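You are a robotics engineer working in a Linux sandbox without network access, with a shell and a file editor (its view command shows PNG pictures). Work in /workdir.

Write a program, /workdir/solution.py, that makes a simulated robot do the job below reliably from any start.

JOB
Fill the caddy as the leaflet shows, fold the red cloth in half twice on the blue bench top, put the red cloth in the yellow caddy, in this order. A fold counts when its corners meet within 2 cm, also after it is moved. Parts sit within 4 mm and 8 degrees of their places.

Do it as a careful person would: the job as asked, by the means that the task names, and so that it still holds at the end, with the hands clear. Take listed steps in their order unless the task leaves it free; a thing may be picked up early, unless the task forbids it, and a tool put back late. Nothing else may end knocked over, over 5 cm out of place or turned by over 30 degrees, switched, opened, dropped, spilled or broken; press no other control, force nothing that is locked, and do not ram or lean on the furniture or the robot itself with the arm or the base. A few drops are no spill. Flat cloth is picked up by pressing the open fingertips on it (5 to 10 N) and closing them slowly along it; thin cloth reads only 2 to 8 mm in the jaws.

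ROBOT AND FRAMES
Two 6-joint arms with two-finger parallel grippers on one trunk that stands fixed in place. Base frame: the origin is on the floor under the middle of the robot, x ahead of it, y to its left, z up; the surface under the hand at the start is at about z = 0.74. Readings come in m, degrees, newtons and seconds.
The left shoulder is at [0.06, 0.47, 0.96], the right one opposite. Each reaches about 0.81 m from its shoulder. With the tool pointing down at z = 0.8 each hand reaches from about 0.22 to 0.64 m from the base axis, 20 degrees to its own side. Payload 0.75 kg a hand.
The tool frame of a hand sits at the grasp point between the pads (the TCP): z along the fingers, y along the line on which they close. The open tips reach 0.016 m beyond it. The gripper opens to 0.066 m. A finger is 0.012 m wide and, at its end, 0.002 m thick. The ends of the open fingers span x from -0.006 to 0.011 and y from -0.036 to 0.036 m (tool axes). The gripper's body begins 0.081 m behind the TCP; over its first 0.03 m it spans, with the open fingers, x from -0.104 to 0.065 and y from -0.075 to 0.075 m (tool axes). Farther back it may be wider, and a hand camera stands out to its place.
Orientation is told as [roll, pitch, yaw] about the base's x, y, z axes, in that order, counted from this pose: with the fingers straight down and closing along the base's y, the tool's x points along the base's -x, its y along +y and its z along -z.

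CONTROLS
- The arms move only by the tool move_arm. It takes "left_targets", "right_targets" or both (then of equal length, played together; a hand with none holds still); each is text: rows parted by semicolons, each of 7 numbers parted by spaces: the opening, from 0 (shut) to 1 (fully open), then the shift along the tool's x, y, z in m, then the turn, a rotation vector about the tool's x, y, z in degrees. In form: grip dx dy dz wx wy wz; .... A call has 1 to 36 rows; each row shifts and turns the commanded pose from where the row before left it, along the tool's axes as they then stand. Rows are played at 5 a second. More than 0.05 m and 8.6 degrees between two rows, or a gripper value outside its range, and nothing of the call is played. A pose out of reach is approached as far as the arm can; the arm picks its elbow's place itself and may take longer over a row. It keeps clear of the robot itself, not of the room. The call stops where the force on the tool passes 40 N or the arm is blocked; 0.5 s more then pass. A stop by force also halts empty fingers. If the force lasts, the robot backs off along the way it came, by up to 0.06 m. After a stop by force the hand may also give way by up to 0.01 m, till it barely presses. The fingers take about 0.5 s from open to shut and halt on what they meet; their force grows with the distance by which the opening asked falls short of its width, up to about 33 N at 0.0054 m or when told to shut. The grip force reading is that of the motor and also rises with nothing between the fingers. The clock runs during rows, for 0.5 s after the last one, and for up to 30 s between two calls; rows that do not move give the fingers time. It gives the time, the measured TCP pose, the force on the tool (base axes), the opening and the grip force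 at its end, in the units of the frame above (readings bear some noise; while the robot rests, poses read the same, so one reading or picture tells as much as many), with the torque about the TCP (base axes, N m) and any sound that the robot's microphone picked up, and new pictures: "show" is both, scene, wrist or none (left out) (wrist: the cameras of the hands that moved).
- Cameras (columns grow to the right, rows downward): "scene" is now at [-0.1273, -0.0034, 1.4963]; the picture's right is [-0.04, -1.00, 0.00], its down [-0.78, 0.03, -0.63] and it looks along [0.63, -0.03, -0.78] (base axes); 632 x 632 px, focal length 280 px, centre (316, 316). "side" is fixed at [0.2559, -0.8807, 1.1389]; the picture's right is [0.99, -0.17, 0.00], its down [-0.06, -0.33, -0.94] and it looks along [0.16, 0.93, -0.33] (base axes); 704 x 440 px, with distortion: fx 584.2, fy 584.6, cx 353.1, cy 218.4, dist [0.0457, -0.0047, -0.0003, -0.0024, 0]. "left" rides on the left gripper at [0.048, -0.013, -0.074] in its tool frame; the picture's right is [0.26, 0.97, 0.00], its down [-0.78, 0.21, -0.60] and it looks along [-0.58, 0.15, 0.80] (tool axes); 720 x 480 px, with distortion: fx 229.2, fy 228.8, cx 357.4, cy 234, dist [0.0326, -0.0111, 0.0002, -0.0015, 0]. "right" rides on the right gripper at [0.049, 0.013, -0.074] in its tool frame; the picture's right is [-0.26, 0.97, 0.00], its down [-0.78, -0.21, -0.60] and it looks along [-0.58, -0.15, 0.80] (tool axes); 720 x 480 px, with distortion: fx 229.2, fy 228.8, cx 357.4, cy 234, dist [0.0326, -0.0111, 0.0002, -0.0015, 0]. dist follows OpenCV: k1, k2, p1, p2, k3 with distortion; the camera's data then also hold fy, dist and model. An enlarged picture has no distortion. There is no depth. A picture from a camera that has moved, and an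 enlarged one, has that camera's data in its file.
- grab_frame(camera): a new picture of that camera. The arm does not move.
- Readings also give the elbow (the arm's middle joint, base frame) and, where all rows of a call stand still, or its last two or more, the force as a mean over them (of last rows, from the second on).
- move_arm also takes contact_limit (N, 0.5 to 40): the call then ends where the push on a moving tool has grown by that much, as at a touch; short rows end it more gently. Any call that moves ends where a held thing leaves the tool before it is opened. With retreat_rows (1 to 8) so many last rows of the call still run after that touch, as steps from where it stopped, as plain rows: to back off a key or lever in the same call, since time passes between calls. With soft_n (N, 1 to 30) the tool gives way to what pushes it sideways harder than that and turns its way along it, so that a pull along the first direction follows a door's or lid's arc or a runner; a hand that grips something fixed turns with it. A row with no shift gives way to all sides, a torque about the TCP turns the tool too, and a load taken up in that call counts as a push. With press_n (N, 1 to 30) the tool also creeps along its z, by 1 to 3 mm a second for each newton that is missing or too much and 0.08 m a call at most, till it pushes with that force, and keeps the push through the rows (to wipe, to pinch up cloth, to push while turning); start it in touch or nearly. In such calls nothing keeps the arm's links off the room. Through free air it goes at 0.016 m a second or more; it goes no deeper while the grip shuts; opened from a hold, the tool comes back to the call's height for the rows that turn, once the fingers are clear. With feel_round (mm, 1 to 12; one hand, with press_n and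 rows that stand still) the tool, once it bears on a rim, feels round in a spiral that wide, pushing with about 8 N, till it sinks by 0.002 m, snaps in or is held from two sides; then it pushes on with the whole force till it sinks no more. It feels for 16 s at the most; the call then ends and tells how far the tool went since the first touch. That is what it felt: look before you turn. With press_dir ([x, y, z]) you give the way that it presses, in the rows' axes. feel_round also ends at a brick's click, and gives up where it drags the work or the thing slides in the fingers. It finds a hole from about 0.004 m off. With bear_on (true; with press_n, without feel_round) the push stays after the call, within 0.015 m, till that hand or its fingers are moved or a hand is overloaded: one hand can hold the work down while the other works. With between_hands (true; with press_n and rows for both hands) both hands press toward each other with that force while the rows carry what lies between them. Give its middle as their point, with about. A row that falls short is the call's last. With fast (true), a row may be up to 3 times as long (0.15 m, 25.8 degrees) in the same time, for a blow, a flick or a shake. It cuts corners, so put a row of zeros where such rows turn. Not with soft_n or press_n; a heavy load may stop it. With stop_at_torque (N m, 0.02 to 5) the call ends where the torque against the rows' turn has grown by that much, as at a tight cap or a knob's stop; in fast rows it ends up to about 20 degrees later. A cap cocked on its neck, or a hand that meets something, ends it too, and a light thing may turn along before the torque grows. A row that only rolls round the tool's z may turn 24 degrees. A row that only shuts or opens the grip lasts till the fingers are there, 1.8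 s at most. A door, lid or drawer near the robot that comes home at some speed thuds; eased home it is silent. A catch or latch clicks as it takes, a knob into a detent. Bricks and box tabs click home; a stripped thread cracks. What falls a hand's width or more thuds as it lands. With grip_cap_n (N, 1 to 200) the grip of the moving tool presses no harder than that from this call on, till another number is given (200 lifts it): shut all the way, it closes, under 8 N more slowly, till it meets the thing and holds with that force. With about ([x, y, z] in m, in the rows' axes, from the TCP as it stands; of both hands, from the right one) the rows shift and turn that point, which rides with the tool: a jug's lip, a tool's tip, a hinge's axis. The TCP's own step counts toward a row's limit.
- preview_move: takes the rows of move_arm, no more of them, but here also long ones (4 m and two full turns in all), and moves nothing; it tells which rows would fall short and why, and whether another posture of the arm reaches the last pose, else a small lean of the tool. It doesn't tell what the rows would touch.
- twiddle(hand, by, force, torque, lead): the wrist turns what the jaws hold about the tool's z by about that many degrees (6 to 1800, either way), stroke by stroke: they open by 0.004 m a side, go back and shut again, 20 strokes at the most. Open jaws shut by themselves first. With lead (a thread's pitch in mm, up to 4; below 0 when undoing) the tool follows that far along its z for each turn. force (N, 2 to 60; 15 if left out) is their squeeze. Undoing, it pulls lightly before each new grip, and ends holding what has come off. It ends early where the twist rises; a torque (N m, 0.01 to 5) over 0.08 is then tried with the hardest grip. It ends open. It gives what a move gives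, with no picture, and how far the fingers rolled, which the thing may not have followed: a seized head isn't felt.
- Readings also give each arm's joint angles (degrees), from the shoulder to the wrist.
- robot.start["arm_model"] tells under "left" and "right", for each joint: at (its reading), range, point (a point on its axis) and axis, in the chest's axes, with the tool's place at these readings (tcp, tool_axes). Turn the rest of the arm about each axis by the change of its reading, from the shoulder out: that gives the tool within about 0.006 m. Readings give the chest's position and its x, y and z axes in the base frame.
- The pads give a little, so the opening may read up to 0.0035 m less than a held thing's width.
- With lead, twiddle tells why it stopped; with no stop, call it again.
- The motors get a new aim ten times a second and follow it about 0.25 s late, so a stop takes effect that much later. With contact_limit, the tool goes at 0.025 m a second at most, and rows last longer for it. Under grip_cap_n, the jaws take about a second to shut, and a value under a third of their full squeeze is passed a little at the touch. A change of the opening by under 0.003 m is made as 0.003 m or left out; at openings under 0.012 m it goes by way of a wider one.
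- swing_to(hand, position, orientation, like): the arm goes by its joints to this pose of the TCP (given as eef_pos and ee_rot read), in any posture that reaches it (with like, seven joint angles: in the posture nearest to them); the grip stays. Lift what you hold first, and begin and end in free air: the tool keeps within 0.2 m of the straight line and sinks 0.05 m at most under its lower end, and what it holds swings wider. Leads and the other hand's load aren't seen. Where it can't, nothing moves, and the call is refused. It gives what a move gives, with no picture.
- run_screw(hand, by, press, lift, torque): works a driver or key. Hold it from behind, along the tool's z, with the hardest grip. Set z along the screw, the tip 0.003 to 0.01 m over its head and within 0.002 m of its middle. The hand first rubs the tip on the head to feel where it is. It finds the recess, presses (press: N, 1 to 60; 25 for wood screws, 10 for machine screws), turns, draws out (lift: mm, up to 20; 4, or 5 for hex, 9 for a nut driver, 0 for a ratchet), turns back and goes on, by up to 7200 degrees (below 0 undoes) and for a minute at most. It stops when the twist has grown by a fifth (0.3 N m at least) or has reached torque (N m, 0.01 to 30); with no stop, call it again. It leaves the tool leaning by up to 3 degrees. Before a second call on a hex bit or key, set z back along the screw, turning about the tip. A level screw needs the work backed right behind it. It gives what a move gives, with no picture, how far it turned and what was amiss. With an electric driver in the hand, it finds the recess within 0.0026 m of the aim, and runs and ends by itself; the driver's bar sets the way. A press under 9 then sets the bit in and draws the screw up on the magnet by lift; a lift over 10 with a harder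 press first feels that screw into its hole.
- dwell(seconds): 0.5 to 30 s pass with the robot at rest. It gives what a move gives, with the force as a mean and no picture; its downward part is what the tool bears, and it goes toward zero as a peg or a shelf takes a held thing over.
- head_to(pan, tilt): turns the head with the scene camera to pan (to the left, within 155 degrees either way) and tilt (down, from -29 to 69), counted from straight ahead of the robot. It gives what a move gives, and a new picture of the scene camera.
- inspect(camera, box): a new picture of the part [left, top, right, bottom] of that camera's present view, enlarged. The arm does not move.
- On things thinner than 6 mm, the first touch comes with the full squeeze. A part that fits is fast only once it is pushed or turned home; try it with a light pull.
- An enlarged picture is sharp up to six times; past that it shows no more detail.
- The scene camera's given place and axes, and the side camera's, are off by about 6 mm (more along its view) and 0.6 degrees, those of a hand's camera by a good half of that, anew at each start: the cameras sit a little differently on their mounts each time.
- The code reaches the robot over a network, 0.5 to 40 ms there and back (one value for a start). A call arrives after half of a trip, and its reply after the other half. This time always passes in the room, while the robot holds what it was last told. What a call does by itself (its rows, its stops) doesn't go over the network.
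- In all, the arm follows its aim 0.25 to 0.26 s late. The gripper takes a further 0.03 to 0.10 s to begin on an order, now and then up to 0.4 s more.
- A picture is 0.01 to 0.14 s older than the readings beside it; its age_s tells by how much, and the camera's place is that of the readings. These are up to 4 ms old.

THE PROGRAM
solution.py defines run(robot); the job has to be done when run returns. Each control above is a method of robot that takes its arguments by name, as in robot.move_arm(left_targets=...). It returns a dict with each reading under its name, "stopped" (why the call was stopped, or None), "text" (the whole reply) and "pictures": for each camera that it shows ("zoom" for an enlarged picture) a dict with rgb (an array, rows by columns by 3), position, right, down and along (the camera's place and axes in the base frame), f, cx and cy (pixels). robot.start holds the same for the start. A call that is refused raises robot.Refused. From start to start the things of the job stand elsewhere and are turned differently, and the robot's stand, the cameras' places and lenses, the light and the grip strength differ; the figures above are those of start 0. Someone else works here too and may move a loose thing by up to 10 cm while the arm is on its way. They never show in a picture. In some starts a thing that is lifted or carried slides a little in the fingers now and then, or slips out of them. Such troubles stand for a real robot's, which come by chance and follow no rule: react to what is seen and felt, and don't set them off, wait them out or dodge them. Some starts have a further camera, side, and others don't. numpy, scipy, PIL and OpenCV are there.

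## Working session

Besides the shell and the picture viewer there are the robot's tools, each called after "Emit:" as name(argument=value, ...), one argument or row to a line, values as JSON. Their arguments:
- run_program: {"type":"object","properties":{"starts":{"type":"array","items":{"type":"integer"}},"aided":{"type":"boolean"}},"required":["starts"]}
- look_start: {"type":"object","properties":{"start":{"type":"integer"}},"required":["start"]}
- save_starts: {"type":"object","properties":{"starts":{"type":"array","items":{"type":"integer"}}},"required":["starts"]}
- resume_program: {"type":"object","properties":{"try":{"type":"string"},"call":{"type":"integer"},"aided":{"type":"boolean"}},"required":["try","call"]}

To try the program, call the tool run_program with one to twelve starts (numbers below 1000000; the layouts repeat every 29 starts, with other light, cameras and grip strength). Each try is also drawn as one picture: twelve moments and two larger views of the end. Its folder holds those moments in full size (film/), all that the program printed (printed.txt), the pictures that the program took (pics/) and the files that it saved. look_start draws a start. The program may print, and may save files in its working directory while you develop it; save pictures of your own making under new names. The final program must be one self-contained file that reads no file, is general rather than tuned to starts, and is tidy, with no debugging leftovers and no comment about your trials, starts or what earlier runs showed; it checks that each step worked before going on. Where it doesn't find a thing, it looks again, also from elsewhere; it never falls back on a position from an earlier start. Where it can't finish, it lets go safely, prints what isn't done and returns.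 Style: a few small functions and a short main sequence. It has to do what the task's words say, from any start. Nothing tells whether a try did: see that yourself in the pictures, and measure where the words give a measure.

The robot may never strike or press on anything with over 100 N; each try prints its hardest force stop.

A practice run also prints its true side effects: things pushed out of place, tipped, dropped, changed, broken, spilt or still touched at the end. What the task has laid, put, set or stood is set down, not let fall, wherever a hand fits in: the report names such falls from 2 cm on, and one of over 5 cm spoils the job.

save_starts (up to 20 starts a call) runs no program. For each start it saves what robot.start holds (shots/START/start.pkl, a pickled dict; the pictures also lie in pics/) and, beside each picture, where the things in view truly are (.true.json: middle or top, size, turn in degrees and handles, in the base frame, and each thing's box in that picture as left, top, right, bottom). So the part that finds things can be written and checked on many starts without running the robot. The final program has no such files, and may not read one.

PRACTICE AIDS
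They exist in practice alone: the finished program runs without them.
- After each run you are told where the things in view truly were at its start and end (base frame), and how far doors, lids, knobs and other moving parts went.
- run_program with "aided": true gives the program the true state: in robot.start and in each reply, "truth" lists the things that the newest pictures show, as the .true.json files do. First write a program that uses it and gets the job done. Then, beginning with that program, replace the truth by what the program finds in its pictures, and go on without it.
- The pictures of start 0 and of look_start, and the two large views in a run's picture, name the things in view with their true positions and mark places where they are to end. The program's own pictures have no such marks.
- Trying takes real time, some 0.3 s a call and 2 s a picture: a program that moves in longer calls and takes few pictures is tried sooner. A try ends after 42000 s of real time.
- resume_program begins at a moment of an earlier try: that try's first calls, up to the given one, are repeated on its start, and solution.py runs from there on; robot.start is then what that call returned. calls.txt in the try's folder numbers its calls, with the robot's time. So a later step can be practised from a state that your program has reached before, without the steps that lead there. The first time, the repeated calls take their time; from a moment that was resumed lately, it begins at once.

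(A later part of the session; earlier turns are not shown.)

View /workdir/v/a.png

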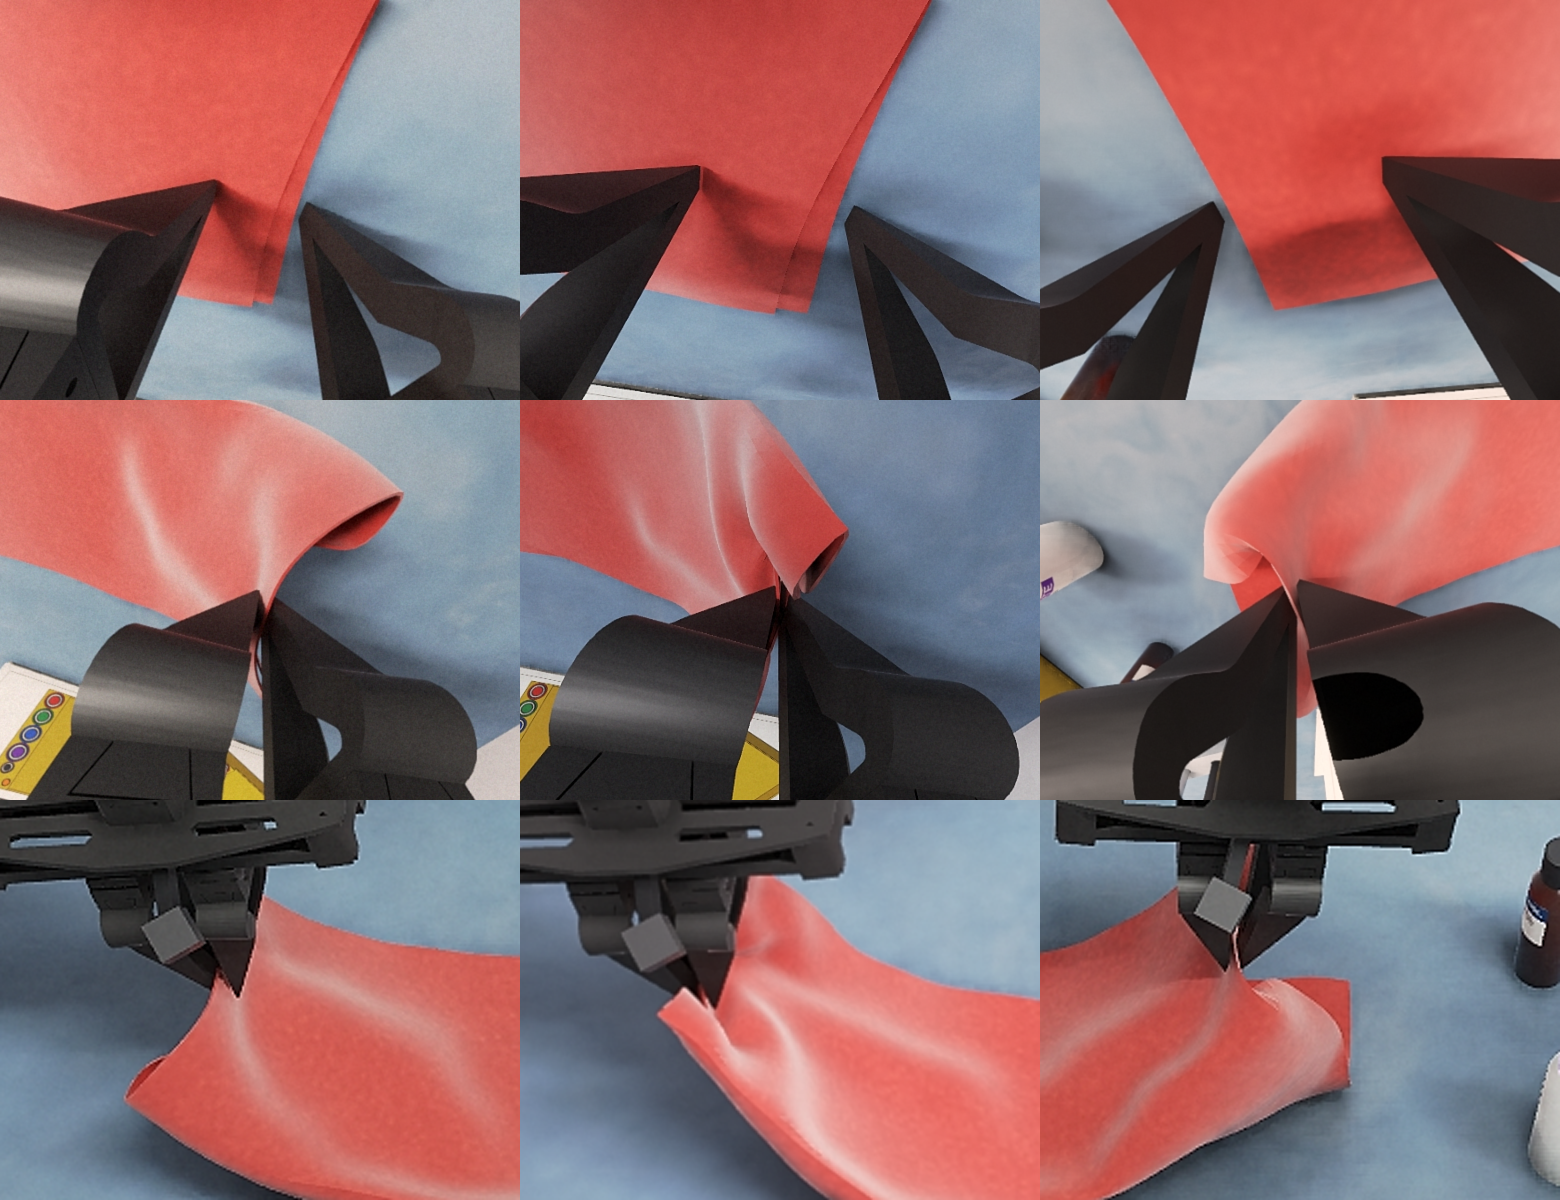

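```bash
cd /workdir; ls; wc -l src/*; cat src/a_base.py src/c_arm.py
```

```text
__pycache__
lg.sh
lib.py
mk.sh
mont.py
pics
runs
shots
solution.py
src
start0
t1.py
t10.py
t11.py
t12.py
t13.py
t14.py
t15.py
t16.py
t17.py
t18.py
t2.py
t3.py
t4.py
t5.py
t6.py
t7.py
t8.py
t9.py
tr.py
v
   96 src/a_base.py
  122 src/b_item.py
  185 src/b_view.py
  321 src/c_arm.py
  286 src/d_fill.py
   24 src/e1.py
   11 src/e10.py
    6 src/e11.py
   12 src/e12.py
    7 src/e13.py
   14 src/e14.py
   23 src/e2.py
   29 src/e3.py
   22 src/e4.py
   41 src/e5.py
   40 src/e6.py
   16 src/e7.py
   20 src/e8.py
   32 src/e9.py
   73 src/vis0.py
   89 src/x_cloth.py
   47 src/x_dev.py
   63 src/xlib.py
 1579 total
"""Fill the sampling caddy, fold the cloth twice and lay it in the caddy.

Poses are 4 x 4 matrices in the base frame; lengths are in metres.
"""
import collections
import contextlib
import itertools

import cv2
import numpy as np
from scipy.spatial.transform import Rotation

inv, norm, rad = np.linalg.inv, np.linalg.norm, np.radians
UP = np.array([0.0, 0.0, 1.0])
DOWN = np.diag([-1.0, 1.0, -1.0])   # the tool's axes with the fingers straight down
BENCH = 0.74
RIM = 0.034                         # height of the caddy's block of holes
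WALL = 0.0255                       # height of the caddy's walls
FLOOR = 0.005                       # height of the caddy's floor
HOLES = {                           # x, y and radius in the caddy's frame, as the leaflet shows
    "red": (0.1, -0.099, 0.0185), "green": (0.1, -0.052, 0.0185),
    "blue": (0.1, -0.005, 0.0185), "purple": (0.1, 0.042, 0.0185),
    "spirit": (0.1, 0.079, 0.0134), "thermometer": (0.0825, 0.109, 0.0077),
    "marker": (0.1175, 0.109, 0.0077)}


class Trouble(Exception):
    """A step did not work."""


# ---------------------------------------------------------------- geometry

def turn(vector):
    return Rotation.from_rotvec(vector).as_matrix()


def frame(axes=np.eye(3), origin=(0, 0, 0)):
    pose = np.eye(4)
    pose[:3, :3], pose[:3, 3] = axes, origin
    return pose


def nudge(step):
    """The pose of a shift and a rotation vector."""
    return frame(turn(step[3:6]), step[:3])


def twist(pose):
    return np.r_[pose[:3, 3], Rotation.from_matrix(pose[:3, :3]).as_rotvec()]


def apply(pose, points):
    return np.asarray(points) @ pose[:3, :3].T + pose[:3, 3]


def apply_each(poses, edges):
    return np.einsum("kij,snj->skni", poses[:, :3, :3], edges) + poses[:, None, :3, 3]


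def shifted(pose, by):
    return frame(pose[:3, :3], pose[:3, 3] + by)


def gap(start, goal):
    """Shift and rotation vector from one pose to another, in base axes."""
    return np.r_[(goal - start)[:3, 3], twist(goal @ inv(start))[3:]]


def blend(start, goal, share):
    step = gap(start, goal) * share
    return frame(turn(step[3:]) @ start[:3, :3], start[:3, 3] + step[:3])


def unit(vector):
    return vector / (norm(vector, axis=-1, keepdims=True) + 1e-12)


def heading(vector):
    return np.arctan2(vector[1], vector[0])


def along(angle):
    return np.array([np.cos(angle), np.sin(angle), 0.0])


def tool_pose(point, yaw, tilt=0.0):
    """The fingers lean from straight down toward `yaw` and close level, across it."""
    return frame(turn(UP * yaw) @ turn([0, -tilt, 0]) @ DOWN, point)


def slopes(function, at):
    """The value of a function and its Jacobian."""
    value = function(at)
    return value, np.stack([(function(at + 1e-5 * e) - value) / 1e-5 for e in np.eye(len(at))], 1)


# ---------------------------------------------------------------- the arms

JOINTS = [0, 1, 3, 4, 5, 6]
STRETCH = 0.588                     # the wrist's greatest working distance from the shoulder
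STIFFNESS = np.array([43, 150, 130, 10, 37, 10])   # of the joints, N m per radian
TIP = frame(origin=(0.0025, 0, 0.016))              # between the fingertips
WRIST = 0.2                         # from the wrist to the TCP


class Arm:
    """One arm. It learns how the true hand differs from the readings and makes up for friction."""

    def __init__(self, cell, side):
        self.cell, self.side = cell, side
        model, chest = cell.reply["arm_model"][side], np.array(cell.reply["chest position"])
        self.pivots = np.array(model["point"])[JOINTS] + chest
        self.axes = unit(np.array(model["axis"])[JOINTS])
        self.zero = rad(model["at"])[JOINTS]
        self.limits = rad(model["range"])[JOINTS]
        self.rest = frame(Rotation.from_matrix(np.transpose(model["tool_axes"])).as_matrix(), model["tcp"] + chest)
        self.shoulder = self.pivots[1]
        self.aim = self.read()
        self.mount = inv(self.aim) @ View(cell.reply["pictures"][side]).told
        # Errors: six joint offsets, the camera's mount, and the arm's place in the scene camera's frame.
        self.errors = np.zeros(16)
        self.doubt = np.diag(np.square([0.01, 0.012, 0.02, 0.04, 0.03, 0.04, 0.003, 0.003, 0.004,
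                                        0.006, 0.006, 0.006, 0.008, 0.008, 0.002, 0.01]))
        self.leaning = np.zeros(6)  # the way each joint moved last
        self.stopped = False
        self.grip = 1.0
        self.held = None            # the pose of a held part in the tool's frame

    def reading(self, name):
        return self.cell.reply[f"{self.side}_{name}"]

    def read(self):
        axes = Rotation.from_euler("xyz", self.reading("ee_rot"), degrees=True).as_matrix()
        return frame(axes @ DOWN, self.reading("eef_pos"))

    def chain(self, angles):
        """The tool's pose at these joint angles, and its Jacobian."""
        pose, pivots, axes = np.eye(4), [], []
        for pivot, axis, spin in zip(self.pivots, self.axes, turn(self.axes * (angles - self.zero)[:, None])):
            pivots.append(apply(pose, pivot))
            axes.append(pose[:3, :3] @ axis)
            pose = pose @ frame(spin, pivot - spin @ pivot)
        pose = pose @ self.rest
        return pose, np.c_[np.cross(axes, pose[:3, 3] - pivots), axes].T

    def solve(self, goal, angles):
        """Joint angles near the given ones that reach the goal."""
        for _ in range(40):
            pose, jacobian = self.chain(angles)
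            miss = gap(pose, goal)
            if norm(miss) < 2e-5:
                return angles
            step = np.linalg.solve(jacobian.T @ jacobian + 1e-6 * np.eye(6), jacobian.T @ miss)
            angles = angles + step * min(1, 0.3 / norm(step))
        raise Trouble(f"the {self.side} hand can't reach {goal[:3, 3].round(2)}")

    def angles(self):
        return self.solve(self.read(), rad(self.reading("joint angles"))[JOINTS])

    def stand(self, errors):
        return frame(turn(UP * errors[15]), errors[12:15] + self.shoulder) @ frame(origin=-self.shoulder)

    def hand(self, angles=None, errors=None):
        """The true pose of the tool."""
        errors = self.errors if errors is None else errors
        return self.stand(errors) @ self.chain((self.angles() if angles is None else angles) + errors[:6])[0]

    def eye(self, angles=None, errors=None):
        """The true pose of the hand's camera."""
        return self.hand(angles, errors) @ self.mount @ nudge((self.errors if errors is None else errors)[6:12])

    def motors(self, goal, near):
        """The joint readings at which the tool truly is at the goal."""
        return self.solve(inv(self.stand(self.errors)) @ goal, near + self.errors[:6]) - self.errors[:6]

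    def learn(self, mismatch, noise):
        """Update the errors so that a measurement's mismatch shrinks (a Kalman step)."""
        miss, slope = slopes(mismatch, self.errors)
        gain = self.doubt @ slope.T @ inv(slope @ self.doubt @ slope.T + noise)
        self.errors = self.errors - gain @ miss
        self.doubt = self.doubt - gain @ slope @ self.doubt + np.diag([1e-6] * 6 + [0] * 10)

    def learn_eye(self, eye, information):
        angles = self.angles()
        self.learn(lambda errors: twist(inv(eye) @ self.eye(angles, errors)),
                   inv(information + np.eye(6)) + np.diag(np.repeat([0.0008, 0.0025], 3) ** 2))

    def lag(self, angles, leaning):
        """How far the joints rest from their aims, by weight and by friction."""
        lever = norm(self.chain(angles)[0][:2, 3] - self.shoulder[:2]) - 0.05 * abs(np.sin(angles[[1, 2, 4]].sum()))
        sag = np.array([0, 2.8 * lever, 0.35, 0, 0, 0])
        return rad(sag - leaning * np.array([0.13, 0.15 + 1.8 * lever, 0.55, 0.2, 0.3, 0.25]))

    def bearing(self, point):
        return heading(point - self.shoulder)

    def stretch(self, pose):
        return norm(pose[:3, 3] - WRIST * pose[:3, 2] - self.shoulder)

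    def reaches(self, pose):
        return self.stretch(pose) <= STRETCH

    def least_tilt(self, point):
        """The least lean from straight down with which the tool reaches a point (inf: it can't)."""
        return next((tilt for tilt in rad(np.arange(0, 71, 2))
                     if self.reaches(tool_pose(point, self.bearing(point), tilt))), np.inf)

    def raised(self, pose, height):
        """A pose lifted by some height, and drawn toward the shoulder as far as the arm needs."""
        pose = shifted(pose, UP * height)
        while not self.reaches(pose):
            pose = shifted(pose, -0.005 * along(self.bearing(pose[:3, 3])))
        return pose

    def aims(self, path):
        """The poses to command so that the tool truly follows a path."""
        angles = self.angles()
        bias = 0 if self.stopped else angles - self.solve(self.aim, angles) - self.lag(angles, self.leaning)
        aims = []
        for pose in path:
            ahead = self.motors(pose, angles)
            self.leaning = np.where(np.abs(ahead - angles) > rad(0.04), np.sign(ahead - angles), self.leaning)
            angles = ahead
            aims.append(self.chain(angles - self.lag(angles, self.leaning) - bias)[0])
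        return aims

    def move(self, *goals, **options):
        return self.cell.move({self: goals}, **options)

    def settle(self, goal, within=0.002, tries=4):
        for _ in range(tries):
            if norm(gap(self.hand(), goal) * np.repeat([1, 0.1], 3)) < within:
                break
            self.move(goal)

    def jaws(self, *openings, **options):
        """Work the fingers, one row for each opening, while the tool stays."""
        return self.cell.play({self: [(self.aim, opening) for opening in openings]}, **options)

    def press(self, pose, newtons):
        """Bear down on a surface with the fingertips of a pose, learning its height. Gives the aim without the push."""
        for attempt in range(5):
            self.settle(shifted(pose, UP * 0.012), 0.003)
            self.move(pose, step=0.004)
            light, angles = self.aim, self.angles()
            give = self.chain(angles)[1][2] * newtons / STIFFNESS
            self.cell.play({self: [(self.chain(self.solve(light, angles) - give * share)[0], self.grip)
                                   for share in (0.4, 0.7, 1, 1)]})
            angles, before = self.angles(), self.hand()
            self.learn(lambda errors: ((self.hand(angles, errors) - pose) @ TIP)[2:3, 3], [[0.001 ** 2]])
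            if abs(before[2, 3] - pose[2, 3]) < 0.0025:
                return light
            self.cell.play({self: [(light, self.grip)]})
        raise Trouble(f"the {self.side} hand doesn't find the bench")

    def creep(self, point, shift):
        """Shift a point of the tool by a few millimetres, without reversing the shoulder or elbow.
        Gives the shift that is due."""
        angles = self.angles()
        pose, jacobian = self.chain(angles + self.errors[:6])
        lever = jacobian[:3] + np.cross(jacobian[3:].T, pose[:3, :3] @ point).T
        step = np.linalg.solve(jacobian, [0, 0, shift[2], 0, 0, 0])
        onward = np.where(np.isin(range(6), (1, 2)) & (step * self.leaning < 0), 0, step)
        if abs(lever[2] @ onward) > 0.4 * abs(shift[2]):
            step = onward
        step[[0, 4]] += np.linalg.solve(lever[:2, [0, 4]], (shift - lever @ step)[:2])
        before, self.leaning = self.leaning, np.where(np.abs(step) > rad(0.03), np.sign(step), self.leaning)
        slack = 0.8 * (self.lag(angles, before) - self.lag(angles, self.leaning))
        self.cell.play({self: [(self.chain(self.solve(self.aim, angles) + step + slack)[0], self.grip)]})
        return lever @ step

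    def posture(self, goal):
        """The joint readings for a pose, with the elbow up and all joints within their ranges."""
        side = 1 if self.side == "left" else -1
        bearing = self.bearing(goal[:3, 3])
        spin = (bearing - heading(goal[:3, 1]) + 1.5 * np.pi) % (2 * np.pi) - np.pi
        angles = self.motors(goal, np.array([-side * bearing, 0.4, 1.3, 0, 1.2, -side * spin]))
        if np.any(np.abs(angles - self.limits.mean(1)) > np.diff(self.limits)[:, 0] / 2 - rad(4)):
            raise Trouble(f"the {self.side} arm has no posture for {goal[:3, 3].round(2)}")
        return angles

    def swing(self, goal):
        """Go through free air to a pose, by the joints; this also tells the arm's aim anew."""
        angles = self.posture(goal)
        self.leaning = np.sign(angles - self.angles())
        aim = self.chain(angles - self.lag(angles, self.leaning))[0]
        euler = Rotation.from_matrix(aim[:3, :3] @ DOWN).as_euler("xyz", degrees=True)
        self.cell.call("swing_to", hand=self.side, position=aim[:3, 3].tolist(), orientation=euler.tolist(),
                       like=np.insert(np.degrees(angles), 2, 0).tolist())
        self.aim, self.stopped = aim, False

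    def carry(self, goal):
        """Go gently to a pose by the joints, never below the lower end."""
        start, end = self.angles(), self.posture(goal)
        count = int(np.abs(end - start).max() / rad(5)) + 2
        path = [self.hand(angles) for angles in np.linspace(start, end, count)]
        low = min(path[0][2, 3], goal[2, 3])
        self.move(*(shifted(pose, UP * max(0, low - pose[2, 3])) for pose in path[1:]))

    def park(self):
        side = 1 if self.side == "left" else -1
        aside = tool_pose((0.27, 0.62 * side, 1.08), rad(35 * side))
        if norm(gap(self.hand(), aside)[:3]) > 0.05:
            self.swing(aside)

    def look(self, points=None):
        """A picture of the hand's camera, enlarged on the points if any are given."""
        view = self.cell.picture(self.side, self.eye(), points)
        view.pose = self.eye()
        return view

    def sight(self, points=None):
        """Measure the camera's pose on the caddy and learn from it."""
        view, caddy = self.look(points), self.cell.caddy
        if self.doubt[3:6, 3:6].trace() > 1e-3:
            spins = turn(rad(list(itertools.product(range(-8, 9), range(-8, 9), range(-6, 7, 2)))))
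            seen = best_overlap(view, np.array([view.pose @ frame(s) @ inv(view.pose) @ caddy for s in spins]))
            view.pose = caddy @ inv(seen) @ view.pose
        view.pose, information, met = fit_caddy(view, caddy)
        print('calib',self.side,met.sum()) #DEV
        if met.sum() < 80:
            return None
        self.learn_eye(view.pose, information)
        return view


class Cell:
    """The robot and what it knows of the bench."""

    def __init__(self, robot):
        self.robot, self.reply = robot, robot.start
        self.lenses = {name: View(picture) for name, picture in robot.start["pictures"].items()}
        self.left, self.right = self.arms = [Arm(self, side) for side in ("left", "right")]
        self.scene_error = np.eye(4)
        self.caddy = None

    def call(self, control, **arguments):
        reply = getattr(self.robot, control)(**arguments)
        if "left_eef_pos" in reply:
            self.reply = reply
        return reply

    def picture(self, camera, pose, points):
        if points is None:
            return View(self.call("grab_frame", camera=camera)["pictures"][camera])
        self.lenses[camera].pose = pose
        return View(self.call("inspect", camera=camera, box=self.lenses[camera].box(points))["pictures"]["zoom"])

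    def scene(self, points=None):
        """A picture of the scene camera, enlarged on the points if any are given."""
        view = self.picture("scene", self.scene_error @ self.lenses["scene"].told, points)
        view.pose = self.scene_error @ view.told
        return view

    def play(self, rows, **options):
        """Command each arm's list of (pose, opening)."""
        aims, texts = {arm: arm.aim for arm in rows}, {arm: [] for arm in rows}
        for row in zip(*rows.values()):
            steps = [gap(aims[arm], pose) for arm, (pose, _) in zip(rows, row)]
            parts = 1 + int(max(max(norm(step[:3]) / 0.049, norm(step[3:]) / rad(8.4)) for step in steps))
            for arm, (pose, opening) in zip(rows, row):
                poses = [blend(aims[arm], pose, i / parts) for i in range(parts + 1)]
                for a, b in itertools.pairwise(poses):
                    step = twist(inv(a) @ b) * np.repeat([1, 180 / np.pi], 3)
                    texts[arm].append((" ".join(f"{v:.5f}" for v in [opening, *step]), b, opening))
                aims[arm] = pose
        for first in range(0, len(texts[arm]), 36):
            batch = {arm: text[first:first + 36] for arm, text in texts.items()}
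            reply = self.call("move_arm", **options,
                              **{f"{arm.side}_targets": ";".join(r[0] for r in text) for arm, text in batch.items()})
            for arm, text in batch.items():
                _, aim, arm.grip = text[-1]
                arm.stopped = bool(reply["stopped"])
                arm.aim = arm.read() if arm.stopped else aim
            if reply["stopped"]:
                raise Trouble(reply["stopped"])

    def move(self, goals, step=0.035, **options):
        """Take arms together along straight lines through their lists of true poses."""
        paths, starts = {arm: [] for arm in goals}, [arm.hand() for arm in goals]
        for ends in zip(*goals.values()):
            steps = [gap(a, b) for a, b in zip(starts, ends)]
            parts = 1 + int(max(max(norm(s[:3]) / step, norm(s[3:]) / rad(7)) for s in steps))
            for arm, a, b in zip(goals, starts, ends):
                paths[arm] += [blend(a, b, (i + 1) / parts) for i in range(parts)]
            starts = ends
        return self.play({arm: [(aim, arm.grip) for aim in arm.aims(path)] for arm, path in paths.items()}, **options)


def caddy_corners(caddy, margin=0.0):
    return apply(caddy, list(itertools.product((-0.13 - margin, 0.13 + margin), (-0.124 - margin, 0.124 + margin), (0, RIM))))


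def survey(cell):
    """Find the caddy, and level the scene camera on it."""
    for arm in cell.arms:
        arm.park()
    cell.lenses["scene"] = wide = View(cell.call("head_to", pan=0, tilt=50)["pictures"]["scene"])
    seen, met = find_caddy(cell.scene(caddy_corners(find_caddy(wide)[0], 0.04)))
    cell.caddy = levelled(seen)
    cell.scene_error = cell.caddy @ inv(seen) @ cell.scene_error


def calibrate(arm):
    """Look at the caddy from several postures to learn the arm's errors."""
    middle = arm.cell.caddy[:3, 3]
    bearing = arm.bearing(middle)
    distance = norm((middle - arm.shoulder)[:2])
    for height, back, swerve, spin in ((0.28, 0.1, 0, 0), (0.2, 0.06, 0.12, -50), (0.2, 0.06, -0.12, 50), (0.24, 0.2, 0, 0)):
        point = arm.shoulder + along(bearing + swerve) * min(distance - back, 0.6 - back)
        point[2] = BENCH + height
        tilt = np.clip(np.arctan2(norm((middle - point)[:2]), height) - rad(30), 0, rad(30))
        pose = tool_pose(point, heading(middle - point), tilt) @ frame(turn(UP * rad(spin)))
        arm.swing(pose)
        arm.sight(caddy_corners(arm.cell.caddy, 0.04) if arm.doubt[3:6, 3:6].trace() < 1e-3 else None)
```

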